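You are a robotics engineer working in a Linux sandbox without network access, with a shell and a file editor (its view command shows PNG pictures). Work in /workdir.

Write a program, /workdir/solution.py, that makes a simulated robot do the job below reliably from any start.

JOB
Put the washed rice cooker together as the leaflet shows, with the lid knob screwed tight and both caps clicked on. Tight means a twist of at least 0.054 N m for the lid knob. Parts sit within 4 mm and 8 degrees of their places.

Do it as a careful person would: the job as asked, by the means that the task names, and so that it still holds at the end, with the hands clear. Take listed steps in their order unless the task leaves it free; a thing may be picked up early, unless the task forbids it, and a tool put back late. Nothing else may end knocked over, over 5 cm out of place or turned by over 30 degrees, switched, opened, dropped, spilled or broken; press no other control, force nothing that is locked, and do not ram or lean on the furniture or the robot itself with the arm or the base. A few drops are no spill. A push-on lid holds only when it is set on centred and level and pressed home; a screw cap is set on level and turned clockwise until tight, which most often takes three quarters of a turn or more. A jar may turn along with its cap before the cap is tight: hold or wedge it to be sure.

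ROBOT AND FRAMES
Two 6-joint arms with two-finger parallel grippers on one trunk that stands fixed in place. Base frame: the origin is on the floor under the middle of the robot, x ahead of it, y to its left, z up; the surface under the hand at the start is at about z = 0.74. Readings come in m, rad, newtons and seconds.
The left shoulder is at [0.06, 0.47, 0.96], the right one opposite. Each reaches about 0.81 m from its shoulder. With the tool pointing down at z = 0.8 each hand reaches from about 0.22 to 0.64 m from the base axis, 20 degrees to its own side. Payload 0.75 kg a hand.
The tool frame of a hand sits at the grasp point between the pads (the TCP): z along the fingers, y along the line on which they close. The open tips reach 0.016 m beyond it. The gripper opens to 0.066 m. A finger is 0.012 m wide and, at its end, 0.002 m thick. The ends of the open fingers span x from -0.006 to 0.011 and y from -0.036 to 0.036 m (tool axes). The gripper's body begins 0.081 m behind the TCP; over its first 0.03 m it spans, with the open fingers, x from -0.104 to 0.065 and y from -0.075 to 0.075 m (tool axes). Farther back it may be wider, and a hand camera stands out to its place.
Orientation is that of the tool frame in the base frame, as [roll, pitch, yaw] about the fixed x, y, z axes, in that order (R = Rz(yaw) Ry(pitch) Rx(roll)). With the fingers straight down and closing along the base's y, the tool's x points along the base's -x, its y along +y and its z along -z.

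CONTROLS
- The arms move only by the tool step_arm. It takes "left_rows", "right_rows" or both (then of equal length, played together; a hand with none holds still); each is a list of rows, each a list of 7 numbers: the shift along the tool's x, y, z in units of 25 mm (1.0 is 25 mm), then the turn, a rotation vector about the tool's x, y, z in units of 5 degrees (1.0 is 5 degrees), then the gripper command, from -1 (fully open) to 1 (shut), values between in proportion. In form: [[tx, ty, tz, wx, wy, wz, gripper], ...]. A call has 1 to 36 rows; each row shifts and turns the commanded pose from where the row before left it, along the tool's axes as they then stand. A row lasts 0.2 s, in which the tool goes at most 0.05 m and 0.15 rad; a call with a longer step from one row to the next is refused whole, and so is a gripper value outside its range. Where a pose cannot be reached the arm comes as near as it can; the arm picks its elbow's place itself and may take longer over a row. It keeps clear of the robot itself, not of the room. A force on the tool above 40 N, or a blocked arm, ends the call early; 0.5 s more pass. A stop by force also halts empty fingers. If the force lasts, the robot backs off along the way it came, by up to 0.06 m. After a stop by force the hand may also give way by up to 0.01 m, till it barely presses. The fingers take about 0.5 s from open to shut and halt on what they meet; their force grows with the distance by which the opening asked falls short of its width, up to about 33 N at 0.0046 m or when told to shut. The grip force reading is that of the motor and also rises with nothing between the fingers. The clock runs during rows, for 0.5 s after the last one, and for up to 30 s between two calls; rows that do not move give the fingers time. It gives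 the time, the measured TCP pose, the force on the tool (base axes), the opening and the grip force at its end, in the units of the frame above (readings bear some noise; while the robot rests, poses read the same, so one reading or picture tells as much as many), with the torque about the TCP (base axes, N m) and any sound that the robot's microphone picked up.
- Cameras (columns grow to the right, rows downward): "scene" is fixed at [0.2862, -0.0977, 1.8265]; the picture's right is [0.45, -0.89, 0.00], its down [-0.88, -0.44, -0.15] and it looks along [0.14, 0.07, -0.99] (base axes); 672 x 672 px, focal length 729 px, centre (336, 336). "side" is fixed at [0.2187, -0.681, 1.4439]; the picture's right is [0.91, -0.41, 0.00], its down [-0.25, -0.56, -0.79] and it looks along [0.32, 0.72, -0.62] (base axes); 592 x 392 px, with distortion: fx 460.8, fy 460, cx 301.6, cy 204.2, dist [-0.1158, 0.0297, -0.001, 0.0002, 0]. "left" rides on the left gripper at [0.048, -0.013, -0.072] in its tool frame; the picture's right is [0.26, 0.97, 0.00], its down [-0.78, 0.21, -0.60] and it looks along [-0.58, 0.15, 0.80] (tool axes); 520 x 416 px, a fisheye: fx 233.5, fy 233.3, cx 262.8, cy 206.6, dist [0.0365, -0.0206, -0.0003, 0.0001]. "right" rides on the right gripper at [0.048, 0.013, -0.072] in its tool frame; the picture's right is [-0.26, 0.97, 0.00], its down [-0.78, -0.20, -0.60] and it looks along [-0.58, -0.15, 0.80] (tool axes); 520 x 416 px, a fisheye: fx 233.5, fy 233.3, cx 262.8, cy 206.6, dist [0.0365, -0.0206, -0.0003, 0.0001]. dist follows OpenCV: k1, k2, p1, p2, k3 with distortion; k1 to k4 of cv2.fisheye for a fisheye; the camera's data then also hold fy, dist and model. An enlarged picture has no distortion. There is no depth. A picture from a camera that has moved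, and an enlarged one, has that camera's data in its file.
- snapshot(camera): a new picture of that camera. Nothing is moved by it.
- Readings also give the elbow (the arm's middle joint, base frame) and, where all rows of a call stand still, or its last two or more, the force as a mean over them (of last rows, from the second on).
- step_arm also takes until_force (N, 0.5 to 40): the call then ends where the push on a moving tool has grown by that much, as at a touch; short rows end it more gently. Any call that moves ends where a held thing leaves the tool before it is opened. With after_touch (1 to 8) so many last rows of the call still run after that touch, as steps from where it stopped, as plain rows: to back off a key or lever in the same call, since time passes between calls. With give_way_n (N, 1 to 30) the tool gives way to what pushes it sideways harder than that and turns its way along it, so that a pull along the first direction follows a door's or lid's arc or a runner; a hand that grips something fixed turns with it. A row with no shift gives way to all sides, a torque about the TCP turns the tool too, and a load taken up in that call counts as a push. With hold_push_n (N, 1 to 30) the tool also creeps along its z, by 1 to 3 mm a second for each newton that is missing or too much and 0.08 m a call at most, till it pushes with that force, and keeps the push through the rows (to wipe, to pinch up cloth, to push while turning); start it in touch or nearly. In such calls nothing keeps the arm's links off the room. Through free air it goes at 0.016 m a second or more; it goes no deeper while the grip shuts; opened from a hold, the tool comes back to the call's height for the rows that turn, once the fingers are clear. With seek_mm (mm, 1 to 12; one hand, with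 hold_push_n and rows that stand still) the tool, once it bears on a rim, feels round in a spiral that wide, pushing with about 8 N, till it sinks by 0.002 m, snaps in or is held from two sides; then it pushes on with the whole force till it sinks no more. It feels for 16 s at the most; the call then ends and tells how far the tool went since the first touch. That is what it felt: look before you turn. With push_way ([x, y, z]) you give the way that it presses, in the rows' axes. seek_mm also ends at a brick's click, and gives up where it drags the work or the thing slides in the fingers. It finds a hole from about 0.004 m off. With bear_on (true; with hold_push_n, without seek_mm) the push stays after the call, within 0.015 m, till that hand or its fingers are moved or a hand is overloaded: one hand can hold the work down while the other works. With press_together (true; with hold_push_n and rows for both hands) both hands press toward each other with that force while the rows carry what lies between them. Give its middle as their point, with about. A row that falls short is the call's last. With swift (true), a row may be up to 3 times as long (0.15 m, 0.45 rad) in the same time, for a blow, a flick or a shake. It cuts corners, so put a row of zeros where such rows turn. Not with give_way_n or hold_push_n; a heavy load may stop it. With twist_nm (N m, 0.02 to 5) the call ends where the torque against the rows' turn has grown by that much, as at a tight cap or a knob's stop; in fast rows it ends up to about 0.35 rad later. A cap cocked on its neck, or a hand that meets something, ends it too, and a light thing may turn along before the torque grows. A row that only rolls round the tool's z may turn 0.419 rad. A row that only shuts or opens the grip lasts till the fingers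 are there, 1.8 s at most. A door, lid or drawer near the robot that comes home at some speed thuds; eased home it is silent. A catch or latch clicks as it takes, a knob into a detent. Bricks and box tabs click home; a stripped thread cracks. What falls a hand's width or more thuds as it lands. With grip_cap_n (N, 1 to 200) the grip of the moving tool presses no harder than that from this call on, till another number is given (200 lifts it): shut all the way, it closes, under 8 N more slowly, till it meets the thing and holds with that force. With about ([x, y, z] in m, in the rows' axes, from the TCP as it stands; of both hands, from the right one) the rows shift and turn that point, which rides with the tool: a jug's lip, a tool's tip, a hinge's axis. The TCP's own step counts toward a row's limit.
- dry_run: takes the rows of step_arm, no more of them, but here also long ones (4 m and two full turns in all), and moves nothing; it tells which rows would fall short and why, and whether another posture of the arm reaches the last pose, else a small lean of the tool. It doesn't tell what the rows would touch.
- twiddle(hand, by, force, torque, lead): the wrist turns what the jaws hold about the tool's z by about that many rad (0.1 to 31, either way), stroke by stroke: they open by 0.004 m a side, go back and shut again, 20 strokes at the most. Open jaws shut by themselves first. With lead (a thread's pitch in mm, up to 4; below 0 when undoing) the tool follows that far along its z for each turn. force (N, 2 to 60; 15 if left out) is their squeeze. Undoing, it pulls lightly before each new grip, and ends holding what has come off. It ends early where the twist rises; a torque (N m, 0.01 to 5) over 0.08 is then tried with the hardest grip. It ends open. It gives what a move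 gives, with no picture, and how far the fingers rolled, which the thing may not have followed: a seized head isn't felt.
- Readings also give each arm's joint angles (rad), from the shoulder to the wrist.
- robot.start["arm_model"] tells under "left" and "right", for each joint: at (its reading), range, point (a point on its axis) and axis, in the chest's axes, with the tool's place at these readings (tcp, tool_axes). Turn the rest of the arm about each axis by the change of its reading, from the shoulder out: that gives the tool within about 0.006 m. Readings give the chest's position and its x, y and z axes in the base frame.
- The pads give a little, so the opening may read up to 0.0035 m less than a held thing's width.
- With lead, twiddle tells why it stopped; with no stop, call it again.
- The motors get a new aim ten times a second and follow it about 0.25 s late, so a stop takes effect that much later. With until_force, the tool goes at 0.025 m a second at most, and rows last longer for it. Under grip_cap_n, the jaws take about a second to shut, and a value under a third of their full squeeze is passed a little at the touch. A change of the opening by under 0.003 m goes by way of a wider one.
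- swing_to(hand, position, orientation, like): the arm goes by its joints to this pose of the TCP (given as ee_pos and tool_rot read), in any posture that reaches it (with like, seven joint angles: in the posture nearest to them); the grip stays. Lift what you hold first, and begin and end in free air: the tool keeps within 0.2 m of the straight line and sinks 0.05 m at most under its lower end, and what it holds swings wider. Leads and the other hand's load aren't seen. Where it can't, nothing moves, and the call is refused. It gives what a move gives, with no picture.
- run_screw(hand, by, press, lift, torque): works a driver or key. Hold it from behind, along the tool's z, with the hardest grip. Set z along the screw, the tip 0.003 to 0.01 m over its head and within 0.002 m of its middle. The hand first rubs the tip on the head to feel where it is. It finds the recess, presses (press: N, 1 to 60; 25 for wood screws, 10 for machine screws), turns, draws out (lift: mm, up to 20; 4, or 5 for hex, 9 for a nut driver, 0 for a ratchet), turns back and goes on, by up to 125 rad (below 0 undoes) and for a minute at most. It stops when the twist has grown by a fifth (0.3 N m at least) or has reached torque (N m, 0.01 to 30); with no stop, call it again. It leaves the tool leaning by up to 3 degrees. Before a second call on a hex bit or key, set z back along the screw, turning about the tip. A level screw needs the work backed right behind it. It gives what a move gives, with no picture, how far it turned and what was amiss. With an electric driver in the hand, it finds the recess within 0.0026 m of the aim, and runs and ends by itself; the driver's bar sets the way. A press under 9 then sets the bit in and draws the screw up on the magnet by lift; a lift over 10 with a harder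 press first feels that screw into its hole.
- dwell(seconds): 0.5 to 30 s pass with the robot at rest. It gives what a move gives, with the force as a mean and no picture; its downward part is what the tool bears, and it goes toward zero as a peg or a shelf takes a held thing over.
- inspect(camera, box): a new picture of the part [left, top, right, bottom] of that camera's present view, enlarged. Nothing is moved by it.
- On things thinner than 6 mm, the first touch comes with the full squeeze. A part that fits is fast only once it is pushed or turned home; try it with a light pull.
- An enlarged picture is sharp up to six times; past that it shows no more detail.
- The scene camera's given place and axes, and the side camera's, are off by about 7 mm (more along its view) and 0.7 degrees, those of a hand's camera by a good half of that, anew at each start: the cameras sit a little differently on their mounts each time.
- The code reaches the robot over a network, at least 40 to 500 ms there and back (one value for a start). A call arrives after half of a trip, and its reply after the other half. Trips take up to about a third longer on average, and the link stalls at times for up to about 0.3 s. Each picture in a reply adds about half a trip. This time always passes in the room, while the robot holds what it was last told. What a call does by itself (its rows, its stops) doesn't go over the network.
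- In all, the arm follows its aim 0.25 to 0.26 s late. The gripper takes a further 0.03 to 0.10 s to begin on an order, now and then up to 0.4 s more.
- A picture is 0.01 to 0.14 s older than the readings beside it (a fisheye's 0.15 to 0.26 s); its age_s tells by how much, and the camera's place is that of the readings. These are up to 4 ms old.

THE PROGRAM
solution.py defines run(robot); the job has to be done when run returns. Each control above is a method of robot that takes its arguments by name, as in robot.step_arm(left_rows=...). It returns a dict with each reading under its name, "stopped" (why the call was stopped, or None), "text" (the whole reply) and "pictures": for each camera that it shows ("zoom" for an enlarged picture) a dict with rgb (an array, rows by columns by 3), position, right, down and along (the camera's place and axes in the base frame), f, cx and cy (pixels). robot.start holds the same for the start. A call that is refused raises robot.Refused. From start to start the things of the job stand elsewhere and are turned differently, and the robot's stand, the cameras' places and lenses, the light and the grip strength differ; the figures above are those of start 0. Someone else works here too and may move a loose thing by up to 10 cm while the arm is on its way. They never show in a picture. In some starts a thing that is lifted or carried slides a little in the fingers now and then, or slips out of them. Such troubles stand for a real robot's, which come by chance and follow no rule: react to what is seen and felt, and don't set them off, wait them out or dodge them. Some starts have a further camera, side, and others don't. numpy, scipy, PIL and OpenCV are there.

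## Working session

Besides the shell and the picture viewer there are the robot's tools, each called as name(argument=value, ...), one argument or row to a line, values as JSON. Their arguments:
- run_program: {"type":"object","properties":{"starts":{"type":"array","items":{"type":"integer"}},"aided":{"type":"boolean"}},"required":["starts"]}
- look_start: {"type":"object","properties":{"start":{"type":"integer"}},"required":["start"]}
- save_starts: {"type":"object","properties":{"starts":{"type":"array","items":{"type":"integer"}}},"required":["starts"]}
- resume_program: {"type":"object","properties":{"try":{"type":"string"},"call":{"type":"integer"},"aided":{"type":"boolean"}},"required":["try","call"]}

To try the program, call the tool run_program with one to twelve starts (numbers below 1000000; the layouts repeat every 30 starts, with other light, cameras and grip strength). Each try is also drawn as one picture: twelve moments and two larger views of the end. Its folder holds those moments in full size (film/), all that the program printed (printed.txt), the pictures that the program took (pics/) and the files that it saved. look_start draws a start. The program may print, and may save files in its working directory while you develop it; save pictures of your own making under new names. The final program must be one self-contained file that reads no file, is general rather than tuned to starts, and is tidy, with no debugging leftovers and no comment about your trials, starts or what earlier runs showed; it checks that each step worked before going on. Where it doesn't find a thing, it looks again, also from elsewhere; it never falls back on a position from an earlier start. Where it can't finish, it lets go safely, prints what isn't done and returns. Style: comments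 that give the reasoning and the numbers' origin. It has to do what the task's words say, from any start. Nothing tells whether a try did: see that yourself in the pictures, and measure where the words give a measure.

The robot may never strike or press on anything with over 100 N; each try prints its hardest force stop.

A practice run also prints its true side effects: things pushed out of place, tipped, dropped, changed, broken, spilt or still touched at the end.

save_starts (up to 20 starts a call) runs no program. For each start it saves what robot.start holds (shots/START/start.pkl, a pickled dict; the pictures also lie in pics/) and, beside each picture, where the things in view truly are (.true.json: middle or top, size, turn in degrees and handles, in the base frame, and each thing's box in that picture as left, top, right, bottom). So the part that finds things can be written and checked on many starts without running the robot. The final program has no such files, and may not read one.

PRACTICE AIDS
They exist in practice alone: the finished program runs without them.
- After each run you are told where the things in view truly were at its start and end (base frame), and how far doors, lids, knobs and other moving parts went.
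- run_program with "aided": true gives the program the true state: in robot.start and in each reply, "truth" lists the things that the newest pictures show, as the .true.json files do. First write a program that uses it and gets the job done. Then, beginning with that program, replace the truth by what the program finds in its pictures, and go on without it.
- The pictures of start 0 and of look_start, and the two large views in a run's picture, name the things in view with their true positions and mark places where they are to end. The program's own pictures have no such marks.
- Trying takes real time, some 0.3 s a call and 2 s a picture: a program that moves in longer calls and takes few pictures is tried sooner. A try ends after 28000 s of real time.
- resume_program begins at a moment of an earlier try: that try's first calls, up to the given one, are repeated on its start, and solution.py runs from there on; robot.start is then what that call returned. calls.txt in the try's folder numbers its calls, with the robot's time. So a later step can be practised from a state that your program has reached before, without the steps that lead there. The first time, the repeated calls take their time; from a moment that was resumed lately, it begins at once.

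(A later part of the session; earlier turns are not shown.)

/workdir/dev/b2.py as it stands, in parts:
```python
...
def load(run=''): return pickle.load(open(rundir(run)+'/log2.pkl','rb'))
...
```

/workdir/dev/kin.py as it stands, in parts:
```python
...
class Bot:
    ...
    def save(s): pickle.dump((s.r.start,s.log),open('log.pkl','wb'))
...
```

resume_program(
  try="049_start153",
  call=556,
  aided=true,
)

```text
start 153: the program ran to its end; ended at 1613 s after 315 calls; force stops 0; side effects: none; picture: runs/052_start153/film.png
truly, at the start (base frame, m): inner pot middle [0.536, 0.329, 0.789], turned -90.0 degrees; steam basket middle [0.369, 0.329, 0.768], turned -90.0 degrees; cooker lid middle [0.626, -0.132, 0.768], turned -76.0 degrees; drip cup middle [0.316, 0.218, 0.769], turned 30.0 degrees; paddle holder middle [0.316, -0.081, 0.771], turned 144.0 degrees; rice paddle middle [0.356, -0.172, 0.824], turned -90.0 degrees; lid knob middle [0.289, 0.129, 0.761], turned 174.0 degrees; vent cap middle [0.314, 0.028, 0.757], turned 35.0 degrees; switch cap middle [0.509, -0.08, 0.757], turned -120.0 degrees; tamari flask middle [0.316, -0.305, 0.756], turned -87.0 degrees; mirin flask middle [0.391, -0.305, 0.756], turned -94.0 degrees; rice cooker middle [0.501, 0.115, 0.802], turned -90.0 degrees; walnut board middle [0.451, 0.104, 0.761], turned -90.0 degrees; starch packet middle [0.471, -0.303, 0.758], turned -85.0 degrees; sesame tin middle [0.556, -0.26, 0.759], turned -82.0 degrees; ginger tin middle [0.561, -0.34, 0.76], turned -102.0 degrees
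truly, at the end (base frame, m): inner pot middle [0.517, 0.103, 0.834], turned -65.0 degrees; steam basket middle [0.516, 0.104, 0.867], turned -46.0 degrees; cooker lid middle [0.516, 0.103, 0.889], turned -92.0 degrees; drip cup middle [0.517, 0.204, 0.819], turned -90.0 degrees; paddle holder middle [0.516, 0.007, 0.821], turned -90.0 degrees; rice paddle middle [0.516, -0.001, 0.876], turned -90.0 degrees; lid knob middle [0.516, 0.103, 0.908], turned -128.0 degrees; vent cap middle [0.554, 0.102, 0.9], turned 138.0 degrees; switch cap middle [0.419, 0.104, 0.801], turned -92.0 degrees; brown carton left bottom flap middle [0.336, -0.475, 0.748], turned to 0.0 degrees (shut 90.0, open 0.0); brown carton front bottom flap middle [0.332, -0.505, 0.742], turned to 0.0 degrees (shut 90.0, open 0.0); brown carton left wall middle [0.416, -0.475, 0.748], turned to 2.0 degrees (shut 90.0, open 0.0); tamari flask middle [0.316, -0.305, 0.756], turned -87.0 degrees; brown carton middle [0.416, -0.505, 0.742], turned -90.0 degrees; dinner tray middle [0.394, 0.584, 0.749], turned -90.0 degrees; mirin flask middle [0.391, -0.305, 0.756], turned -94.0 degrees
truly, parts that move: brown carton left bottom flap turns from 90 (shut) to 0 (open) degrees: 0 at the start, 0 to 0 on the way, 0 at the end; brown carton front bottom flap turns from 90 (shut) to 0 (open) degrees: 0 at the start, 0 to 0 on the way, 0 at the end; brown carton left wall turns from 90 (shut) to 0 (open) degrees: 2 at the start, 2 to 2 on the way, 2 at the end; brown carton left top flap turns from 90 (shut) to 0 (open) degrees: 0 at the start, 0 to 0 on the way, 0 at the end; brown carton front top flap turns from 90 (shut) to 0 (open) degrees: 0 at the start, 0 to 0 on the way, 0 at the end
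```

```bash
cd /workdir; grep "RESULT\|TROUBLE\|open pad\|left \|Trace" runs/052_start153/notes.txt | cut -c1-220
```

```text
[33 790s] left [ 1.2 -0.2 -0.5]
[34 793s] open pad [  -0.  -100.9  147.1] w 24.8 gf 0 F [2.4 3.6 2. ] M [ 4. -3.  4.]
[37 799s] RESULT aim -99.3 paddle [   0. -104.  126.] t 2 holder [  0. -97.  71.] t 1 seen [   0.1 -103.4  126.5] [ 2.   0.1 -1.2]
[85 878s] left [-1.1 -0.9  0.2]
[86 882s] open pad [ -2.  -99.7 148.2] w 24.8 gf 0 F [-3.   6.1  0.1] M [ -9.  -5. -11.]
[89 888s] RESULT aim -98.3 paddle [  -3. -102.  126.] t 2 holder [ -1. -97.  71.] t 1 seen [  -2.3 -101.7  126.4] [ 1.8 -0.3 -1.5]
[141 960s] left [-3.4  1.1  0.2]
[142 964s] open pad [  -0.1 -100.7  145.1] w 24.8 gf 0 F [ 2.9 -4.4  2.2] M [12. -2.  7.]
[145 968s] RESULT aim -100.3 paddle [  -3. -101.  126.] t 1 holder [ -1. -97.  71.] t 1 seen [  -2.1 -100.9  126.4] [ 0.8 -0.8 -3.5]
[177 1007s] left [-5.7 -0.9  0.5]
[178 1010s] open pad [ -0.6 -99.6 145.9] w 24.8 gf 0 F [-0.5  0.4  0.7] M [-10.  -5.  -6.]
[181 1015s] RESULT aim -99.3 paddle [  -3. -101.  126.] t 1 holder [ -1. -97.  71.] t 1 seen [  -2.  -101.1  126.4] [ 1.2 -0.4 -4.5]
[207 1051s] left [-4.6 -2.6 -0.2]
[208 1055s] open pad [  -1.9 -100.   145.1] w 24.8 gf 0 F [-0.2  0.3  1. ] M [-15.   0. -13.]
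[211 1061s] RESULT aim -98.3 paddle [  -1. -106.  126.] t 5 holder [ -1. -97.  71.] t 2 seen [  -0.8 -106.   126.3] [ 4.4  0.1 -3.4]
[242 1105s] left [-2.9  0.7  0.1]
[243 1109s] open pad [ -0.  -99.7 145. ] w 24.8 gf 0 F [1.8 3.  2.1] M [-8.  1. -9.]
[246 1115s] RESULT aim -99.3 paddle [  -2. -103.  126.] t 3 holder [ -1. -97.  71.] t 2 seen [  -2.  -102.4  126.3] [ 2.3 -0.3 -1.6]
[274 1171s] left [ 0.1 -2.2  0.2]
[275 1177s] open pad [  -0.8 -101.   144. ] w 24.8 gf 0 F [ 1.5 -3.1  1.6] M [ -2.  -6. -12.]
[278 1185s] RESULT aim -98.3 paddle [   0. -108.  126.] t 6 holder [  0. -97.  71.] t 2 seen [  -0.1 -107.5  126.1] [ 6.  -0.  -0.6]
[311 1243s] left [-1.7 -0.4  0.2]
[312 1248s] open pad [   0.5 -102.6  140.6] w 24.8 gf 0 F [2.9 5.  2.3] M [-18.   1.  -9.]
[315 1256s] RESULT aim -100.3 paddle [   0. -105.  126.] t 3 holder [  0. -97.  71.] t 2 seen [   0.1 -104.7  126.4] [ 2.9 -0.  -0.6]
```

```bash
cd /workdir; cat dev/pick.py; python3 - <<'EOF'
import pickle
for run in ('049_start153','052_start153'):
    L=pickle.load(open(f'runs/{run}/log2.pkl','rb'))
    last=None
    for e in L:
        if e['kind']=='view': continue
        T={t['name']:t for t in e['reply'].get('truth') or []}
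        if 'rice paddle' in T:
            t=T['rice paddle'];k=(tuple(t['centre']),t['tilt'],t['yaw'])
            if k!=last: print(run,e['n'],round(e['reply']['time']),k)
            last=k
    print([ (e['n'],e['cam'],e['tag']) for e in L if e['kind']=='view'][-14:])
EOF
```

```text
exec(open('/workdir/dev/b2.py').read())
# pick.py RUN n,n,n width cols [gain]
V=views(sys.argv[1]);L=[(int(n),V[int(n)]) for n in sys.argv[2].split(',')]
mont([draw(v,gain=float(sys.argv[5]) if len(sys.argv)>5 else 1.2) for n,v in L],'/workdir/v/a.png',int(sys.argv[4]),int(sys.argv[3]),[f"{n} {v.e['cam']} {v.e['tag']}" for n,v in L])
049_start153 1 6 ((0.356, -0.172, 0.824), 1, -90.0)
049_start153 568 1080 ((0.356, -0.173, 0.825), 1, -91.0)
049_start153 569 1082 ((0.356, -0.176, 0.876), 0, -92.0)
049_start153 570 1086 ((0.516, 0.002, 0.942), 1, -90.0)
049_start153 571 1088 ((0.516, 0.003, 0.94), 1, -90.0)
049_start153 572 1089 ((0.515, 0.002, 0.934), 0, -90.0)
049_start153 573 1091 ((0.516, 0.003, 0.933), 0, -90.0)
049_start153 574 1092 ((0.516, 0.003, 0.931), 0, -90.0)
049_start153 575 1094 ((0.516, 0.002, 0.927), 0, -90.0)
049_start153 578 1098 ((0.516, 0.002, 0.921), 0, -90.0)
049_start153 579 1099 ((0.515, 0.001, 0.918), 1, -90.0)
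049_start153 580 1100 ((0.515, 0.0, 0.916), 1, -91.0)
049_start153 581 1102 ((0.515, 0.0, 0.911), 1, -90.0)
049_start153 582 1104 ((0.515, 0.001, 0.896), 1, -91.0)
049_start153 583 1106 ((0.515, 0.002, 0.889), 0, -91.0)
049_start153 584 1107 ((0.515, 0.001, 0.882), 0, -91.0)
049_start153 585 1109 ((0.516, 0.001, 0.882), 0, -91.0)
049_start153 586 1110 ((0.515, 0.0, 0.879), 1, -91.0)
049_start153 587 1112 ((0.515, 0.002, 0.877), 1, -90.0)
049_start153 590 1116 ((0.515, 0.0, 0.876), 1, -90.0)
[(559, 'scene', 'check'), (561, 'right', 'pick'), (576, 'right', 'put'), (577, 'right', 'put'), (588, 'right', 'put'), (589, 'right', 'put'), (593, 'scene', 'after'), (594, 'scene', 'review'), (595, 'scene', 'review'), (596, 'scene', 'review'), (597, 'scene', 'review'), (598, 'scene', 'review'), (599, 'scene', 'review'), (600, 'scene', 'review')]
052_start153 1 1062 ((0.356, -0.172, 0.824), 1, -90.0)
052_start153 9 1078 ((0.356, -0.173, 0.825), 1, -91.0)
052_start153 10 1080 ((0.355, -0.176, 0.876), 1, -92.0)
052_start153 11 1084 ((0.513, 0.004, 0.942), 0, -89.0)
052_start153 12 1086 ((0.518, 0.005, 0.937), 1, -89.0)
052_start153 13 1087 ((0.517, 0.005, 0.935), 1, -90.0)
052_start153 14 1089 ((0.516, 0.003, 0.927), 0, -90.0)
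052_start153 17 1092 ((0.516, 0.002, 0.923), 0, -90.0)
052_start153 18 1094 ((0.515, 0.002, 0.918), 1, -90.0)
052_start153 19 1096 ((0.516, 0.003, 0.921), 1, -90.0)
052_start153 20 1097 ((0.516, 0.004, 0.922), 0, -90.0)
052_start153 21 1099 ((0.516, 0.004, 0.919), 1, -90.0)
052_start153 22 1100 ((0.515, 0.001, 0.916), 1, -91.0)
052_start153 23 1102 ((0.515, 0.002, 0.917), 1, -91.0)
052_start153 24 1103 ((0.517, 0.003, 0.917), 0, -91.0)
052_start153 25 1105 ((0.516, 0.003, 0.915), 1, -90.0)
052_start153 26 1106 ((0.514, 0.002, 0.908), 1, -90.0)
052_start153 27 1108 ((0.515, 0.003, 0.901), 1, -90.0)
052_start153 28 1110 ((0.515, 0.002, 0.891), 1, -91.0)
052_start153 29 1111 ((0.516, 0.001, 0.883), 1, -91.0)
052_start153 30 1113 ((0.516, 0.004, 0.879), 1, -90.0)
052_start153 31 1114 ((0.516, 0.004, 0.876), 1, -90.0)
052_start153 34 1118 ((0.516, 0.0, 0.876), 3, -90.0)
052_start153 35 1121 ((0.516, 0.0, 0.876), 2, -90.0)
052_start153 44 1142 ((0.517, 0.0, 0.876), 2, -88.0)
052_start153 45 1146 ((0.515, 0.0, 0.933), 2, -87.0)
052_start153 46 1148 ((0.514, 0.006, 0.935), 4, -90.0)
052_start153 47 1150 ((0.514, 0.005, 0.933), 4, -90.0)
052_start153 48 1151 ((0.514, 0.005, 0.931), 4, -90.0)
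052_start153 49 1153 ((0.514, 0.005, 0.929), 4, -90.0)
052_start153 52 1157 ((0.514, 0.005, 0.921), 3, -90.0)
052_start153 53 1158 ((0.515, 0.005, 0.92), 2, -91.0)
052_start153 54 1160 ((0.515, 0.005, 0.92), 2, -90.0)
052_start153 55 1161 ((0.514, 0.004, 0.916), 2, -91.0)
052_start153 56 1163 ((0.514, 0.005, 0.916), 2, -91.0)
052_start153 57 1164 ((0.514, 0.005, 0.915), 2, -91.0)
052_start153 58 1166 ((0.516, 0.004, 0.914), 1, -91.0)
052_start153 59 1168 ((0.514, 0.006, 0.914), 1, -90.0)
052_start153 60 1169 ((0.514, 0.006, 0.914), 0, -90.0)
052_start153 61 1170 ((0.514, 0.005, 0.914), 1, -90.0)
052_start153 62 1172 ((0.514, 0.004, 0.914), 1, -90.0)
052_start153 63 1174 ((0.514, 0.006, 0.914), 1, -90.0)
052_start153 64 1175 ((0.513, 0.006, 0.914), 1, -90.0)
052_start153 65 1177 ((0.512, 0.006, 0.914), 1, -90.0)
052_start153 66 1178 ((0.508, 0.004, 0.915), 1, -90.0)
052_start153 67 1180 ((0.51, 0.005, 0.915), 1, -90.0)
052_start153 68 1181 ((0.513, 0.004, 0.919), 0, -90.0)
052_start153 69 1183 ((0.513, 0.004, 0.914), 0, -90.0)
052_start153 70 1184 ((0.512, 0.006, 0.913), 1, -90.0)
052_start153 71 1186 ((0.512, 0.005, 0.917), 1, -90.0)
052_start153 72 1187 ((0.513, 0.004, 0.914), 0, -90.0)
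052_start153 73 1189 ((0.511, 0.006, 0.913), 1, -90.0)
052_start153 74 1190 ((0.513, 0.005, 0.912), 1, -90.0)
052_start153 75 1192 ((0.514, 0.005, 0.91), 0, -90.0)
052_start153 76 1194 ((0.513, 0.006, 0.898), 1, -90.0)
052_start153 77 1195 ((0.513, 0.005, 0.887), 1, -90.0)
052_start153 78 1197 ((0.513, 0.004, 0.883), 0, -90.0)
052_start153 79 1198 ((0.513, 0.004, 0.88), 0, -90.0)
052_start153 80 1200 ((0.513, 0.005, 0.877), 0, -90.0)
052_start153 81 1201 ((0.513, 0.005, 0.876), 0, -90.0)
052_start153 82 1203 ((0.513, 0.004, 0.876), 0, -90.0)
052_start153 83 1204 ((0.513, 0.005, 0.876), 0, -90.0)
052_start153 86 1208 ((0.513, -0.001, 0.876), 5, -90.0)
052_start153 87 1211 ((0.513, 0.002, 0.876), 2, -90.0)
052_start153 96 1230 ((0.514, 0.002, 0.876), 1, -87.0)
052_start153 97 1234 ((0.514, 0.003, 0.931), 1, -87.0)
052_start153 98 1236 ((0.512, 0.003, 0.941), 5, -89.0)
052_start153 99 1238 ((0.512, 0.003, 0.936), 5, -89.0)
052_start153 100 1239 ((0.513, 0.003, 0.934), 5, -88.0)
052_start153 101 1241 ((0.512, 0.003, 0.932), 5, -88.0)
052_start153 102 1242 ((0.512, 0.002, 0.929), 5, -89.0)
052_start153 105 1246 ((0.511, 0.005, 0.921), 3, -90.0)
052_start153 106 1248 ((0.513, 0.005, 0.921), 3, -91.0)
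052_start153 107 1250 ((0.513, 0.005, 0.919), 3, -91.0)
052_start153 108 1251 ((0.513, 0.005, 0.915), 2, -92.0)
052_start153 110 1254 ((0.513, 0.005, 0.914), 1, -92.0)
052_start153 111 1256 ((0.512, 0.006, 0.914), 1, -92.0)
052_start153 112 1257 ((0.509, 0.005, 0.917), 1, -91.0)
052_start153 114 1260 ((0.511, 0.004, 0.918), 1, -92.0)
052_start153 115 1262 ((0.511, 0.005, 0.915), 1, -92.0)
052_start153 116 1264 ((0.511, 0.006, 0.915), 1, -92.0)
052_start153 117 1265 ((0.51, 0.006, 0.915), 1, -92.0)
052_start153 118 1267 ((0.511, 0.005, 0.917), 1, -92.0)
052_start153 119 1268 ((0.511, 0.004, 0.915), 1, -92.0)
052_start153 120 1270 ((0.511, 0.005, 0.915), 1, -92.0)
052_start153 121 1271 ((0.512, 0.005, 0.914), 1, -92.0)
052_start153 122 1273 ((0.512, 0.004, 0.914), 1, -92.0)
052_start153 123 1274 ((0.511, 0.007, 0.914), 1, -92.0)
052_start153 124 1276 ((0.51, 0.005, 0.914), 1, -92.0)
052_start153 125 1277 ((0.51, 0.004, 0.915), 1, -92.0)
052_start153 126 1279 ((0.511, 0.004, 0.916), 1, -92.0)
052_start153 127 1280 ((0.512, 0.003, 0.919), 0, -92.0)
052_start153 128 1282 ((0.512, 0.003, 0.918), 0, -92.0)
052_start153 129 1283 ((0.511, 0.004, 0.915), 1, -92.0)
052_start153 130 1285 ((0.511, 0.005, 0.917), 1, -92.0)
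052_start153 131 1286 ((0.512, 0.004, 0.918), 1, -92.0)
052_start153 132 1288 ((0.512, 0.004, 0.918), 0, -92.0)
052_start153 133 1290 ((0.512, 0.003, 0.913), 0, -92.0)
052_start153 134 1291 ((0.511, 0.004, 0.907), 1, -92.0)
052_start153 135 1293 ((0.513, 0.004, 0.899), 0, -91.0)
052_start153 136 1294 ((0.512, 0.004, 0.891), 0, -92.0)
052_start153 137 1296 ((0.512, 0.005, 0.884), 1, -92.0)
052_start153 138 1298 ((0.512, 0.005, 0.88), 1, -92.0)
052_start153 139 1299 ((0.512, 0.004, 0.876), 1, -92.0)
052_start153 142 1303 ((0.513, 0.003, 0.876), 1, -92.0)
052_start153 154 1328 ((0.513, 0.004, 0.877), 1, -91.0)
052_start153 155 1331 ((0.513, 0.003, 0.926), 1, -90.0)
052_start153 156 1333 ((0.514, 0.003, 0.942), 4, -90.0)
052_start153 157 1335 ((0.514, 0.003, 0.939), 4, -90.0)
052_start153 158 1336 ((0.515, 0.004, 0.936), 4, -90.0)
052_start153 159 1338 ((0.516, 0.005, 0.933), 4, -90.0)
052_start153 160 1339 ((0.515, 0.005, 0.928), 4, -90.0)
052_start153 161 1341 ((0.515, 0.006, 0.928), 4, -90.0)
052_start153 162 1342 ((0.515, 0.006, 0.929), 4, -90.0)
052_start153 165 1347 ((0.513, 0.003, 0.926), 2, -93.0)
052_start153 166 1348 ((0.515, 0.003, 0.923), 1, -93.0)
052_start153 167 1350 ((0.514, 0.003, 0.921), 1, -93.0)
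052_start153 168 1351 ((0.513, 0.004, 0.917), 1, -93.0)
052_start153 169 1353 ((0.513, 0.004, 0.913), 1, -94.0)
052_start153 170 1354 ((0.514, 0.004, 0.913), 1, -94.0)
052_start153 171 1356 ((0.515, 0.004, 0.911), 1, -93.0)
052_start153 172 1358 ((0.514, 0.004, 0.903), 1, -93.0)
052_start153 173 1359 ((0.513, 0.004, 0.893), 1, -93.0)
052_start153 174 1361 ((0.513, 0.004, 0.883), 1, -94.0)
052_start153 175 1362 ((0.512, 0.005, 0.877), 1, -94.0)
052_start153 178 1366 ((0.513, 0.003, 0.876), 2, -94.0)
052_start153 179 1369 ((0.513, 0.003, 0.876), 1, -94.0)
052_start153 187 1387 ((0.514, 0.003, 0.876), 1, -92.0)
052_start153 188 1390 ((0.512, 0.003, 0.928), 2, -92.0)
052_start153 189 1392 ((0.516, 0.002, 0.945), 5, -89.0)
052_start153 190 1394 ((0.514, 0.003, 0.939), 4, -90.0)
052_start153 191 1395 ((0.516, 0.005, 0.935), 4, -89.0)
052_start153 192 1397 ((0.516, 0.006, 0.931), 4, -89.0)
052_start153 195 1401 ((0.514, 0.005, 0.923), 2, -91.0)
052_start153 196 1403 ((0.513, 0.005, 0.92), 1, -92.0)
052_start153 197 1404 ((0.514, 0.004, 0.919), 1, -92.0)
052_start153 198 1406 ((0.514, 0.005, 0.916), 1, -92.0)
052_start153 199 1407 ((0.514, 0.005, 0.911), 1, -92.0)
052_start153 200 1409 ((0.514, 0.005, 0.905), 1, -92.0)
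052_start153 201 1411 ((0.513, 0.004, 0.902), 1, -92.0)
052_start153 202 1412 ((0.514, 0.005, 0.893), 1, -92.0)
052_start153 203 1414 ((0.515, 0.004, 0.883), 1, -92.0)
052_start153 204 1416 ((0.514, 0.004, 0.877), 1, -92.0)
052_start153 205 1417 ((0.514, 0.003, 0.876), 1, -93.0)
052_start153 208 1421 ((0.515, -0.001, 0.876), 4, -93.0)
052_start153 209 1424 ((0.515, 0.0, 0.876), 3, -93.0)
052_start153 210 1428 ((0.515, -0.002, 0.876), 5, -93.0)
052_start153 220 1446 ((0.515, -0.003, 0.876), 5, -93.0)
052_start153 221 1449 ((0.514, -0.001, 0.931), 5, -93.0)
052_start153 222 1451 ((0.515, 0.003, 0.946), 3, -89.0)
052_start153 223 1452 ((0.515, 0.005, 0.943), 3, -89.0)
052_start153 224 1454 ((0.515, 0.005, 0.936), 3, -89.0)
052_start153 225 1455 ((0.516, 0.004, 0.935), 3, -90.0)
052_start153 226 1457 ((0.516, 0.004, 0.932), 3, -89.0)
052_start153 227 1458 ((0.515, 0.004, 0.93), 2, -90.0)
052_start153 230 1462 ((0.513, 0.003, 0.916), 0, -90.0)
052_start153 231 1464 ((0.514, 0.003, 0.918), 0, -90.0)
052_start153 232 1466 ((0.514, 0.003, 0.911), 0, -90.0)
052_start153 233 1467 ((0.514, 0.004, 0.907), 1, -91.0)
052_start153 234 1469 ((0.513, 0.003, 0.907), 0, -91.0)
052_start153 235 1471 ((0.513, 0.003, 0.91), 0, -91.0)
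052_start153 236 1472 ((0.514, 0.005, 0.901), 0, -91.0)
052_start153 237 1474 ((0.514, 0.005, 0.893), 0, -91.0)
052_start153 238 1476 ((0.513, 0.004, 0.886), 0, -91.0)
052_start153 239 1478 ((0.513, 0.003, 0.88), 0, -91.0)
052_start153 240 1479 ((0.513, 0.004, 0.876), 1, -91.0)
052_start153 243 1483 ((0.514, -0.002, 0.876), 5, -91.0)
052_start153 244 1486 ((0.514, 0.001, 0.876), 3, -90.0)
052_start153 252 1503 ((0.514, 0.002, 0.876), 3, -89.0)
052_start153 253 1507 ((0.514, 0.002, 0.93), 3, -89.0)
052_start153 254 1509 ((0.515, 0.006, 0.944), 5, -90.0)
052_start153 255 1510 ((0.515, 0.005, 0.94), 5, -90.0)
052_start153 256 1512 ((0.516, 0.006, 0.935), 5, -90.0)
052_start153 257 1514 ((0.515, 0.006, 0.932), 5, -90.0)
052_start153 258 1515 ((0.515, 0.005, 0.929), 5, -90.0)
052_start153 261 1519 ((0.512, 0.005, 0.918), 2, -90.0)
052_start153 262 1521 ((0.513, 0.005, 0.922), 2, -90.0)
052_start153 263 1522 ((0.514, 0.004, 0.915), 2, -90.0)
052_start153 264 1524 ((0.514, 0.004, 0.917), 2, -90.0)
052_start153 265 1526 ((0.514, 0.004, 0.915), 2, -90.0)
052_start153 266 1527 ((0.514, 0.004, 0.912), 2, -90.0)
052_start153 267 1529 ((0.514, 0.005, 0.907), 2, -89.0)
052_start153 268 1530 ((0.512, 0.004, 0.895), 1, -90.0)
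052_start153 269 1532 ((0.515, 0.004, 0.886), 2, -90.0)
052_start153 270 1534 ((0.514, 0.005, 0.881), 2, -89.0)
052_start153 271 1535 ((0.514, 0.005, 0.879), 2, -90.0)
052_start153 272 1537 ((0.514, 0.003, 0.876), 1, -90.0)
052_start153 275 1540 ((0.516, -0.002, 0.876), 5, -90.0)
052_start153 276 1543 ((0.516, 0.001, 0.876), 3, -90.0)
052_start153 277 1548 ((0.516, -0.004, 0.876), 6, -89.0)
052_start153 286 1564 ((0.516, -0.004, 0.876), 7, -89.0)
052_start153 287 1567 ((0.516, -0.005, 0.929), 7, -90.0)
052_start153 288 1569 ((0.513, 0.004, 0.946), 1, -89.0)
052_start153 289 1571 ((0.513, 0.005, 0.938), 1, -89.0)
052_start153 290 1572 ((0.515, 0.004, 0.935), 1, -89.0)
052_start153 292 1575 ((0.515, 0.003, 0.932), 1, -90.0)
052_start153 293 1577 ((0.514, 0.003, 0.927), 1, -90.0)
052_start153 294 1578 ((0.514, 0.003, 0.929), 0, -90.0)
052_start153 297 1582 ((0.515, 0.004, 0.928), 0, -89.0)
052_start153 298 1584 ((0.516, 0.003, 0.923), 0, -89.0)
052_start153 299 1586 ((0.515, 0.002, 0.919), 1, -89.0)
052_start153 300 1587 ((0.515, 0.002, 0.918), 1, -89.0)
052_start153 301 1588 ((0.515, 0.002, 0.916), 1, -89.0)
052_start153 302 1590 ((0.515, 0.002, 0.912), 1, -89.0)
052_start153 303 1592 ((0.515, 0.002, 0.909), 1, -89.0)
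052_start153 304 1593 ((0.515, 0.002, 0.902), 0, -89.0)
052_start153 305 1595 ((0.514, 0.001, 0.887), 0, -89.0)
052_start153 306 1597 ((0.515, 0.002, 0.885), 0, -89.0)
052_start153 307 1598 ((0.516, 0.001, 0.882), 0, -89.0)
052_start153 308 1600 ((0.515, 0.001, 0.878), 0, -89.0)
052_start153 309 1601 ((0.516, 0.002, 0.876), 0, -88.0)
052_start153 312 1605 ((0.516, -0.003, 0.876), 4, -89.0)
052_start153 313 1608 ((0.516, -0.001, 0.876), 3, -90.0)
[(248, 'left', 'pick'), (249, 'left', 'pick'), (259, 'left', 'put'), (260, 'left', 'put'), (273, 'left', 'put'), (274, 'left', 'put'), (278, 'scene', 'after'), (280, 'right', 'pick'), (281, 'right', 'pick'), (295, 'right', 'put'), (296, 'right', 'put'), (310, 'right', 'put'), (311, 'right', 'put'), (315, 'scene', 'after')]
```

```bash
cd /workdir; python3 - <<'EOF'
import pickle,numpy as np
from PIL import Image
out=[]
for run,ns in (('052_start153',None),('049_start164',None)):
    L=pickle.load(open(f'runs/{run}/log2.pkl','rb'))
    V=[e for e in L if e['kind']=='view' and e['cam']!='scene' and e['tag'] in('pick','put')]
    V=V if run.startswith('052') else V[-5:]
    if run.startswith('052'): V=[e for e in V if e['n'] in (4,5,248,280,273)]
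    for e in V:
        print(run,e['n'],e['cam'],e['tag'],e['rgb'].shape)
        im=Image.fromarray(np.clip(e['rgb']*1.4,0,255).astype('uint8'));im.thumbnail((400,400));out.append(im)
W=Image.new('RGB',(1600,800))
for i,im in enumerate(out[:8]): W.paste(im,(400*(i%4),400*(i//4)))
W.save('v/a.png')
EOF
```

```text
052_start153 5 right pick (520, 520, 3)
052_start153 248 left pick (520, 520, 3)
052_start153 273 left put (520, 520, 3)
052_start153 280 right pick (520, 520, 3)
049_start164 779 right pick (520, 520, 3)
049_start164 791 right put (520, 520, 3)
049_start164 792 right put (416, 520, 3)
049_start164 802 right put (520, 520, 3)
049_start164 803 right put (416, 520, 3)
```

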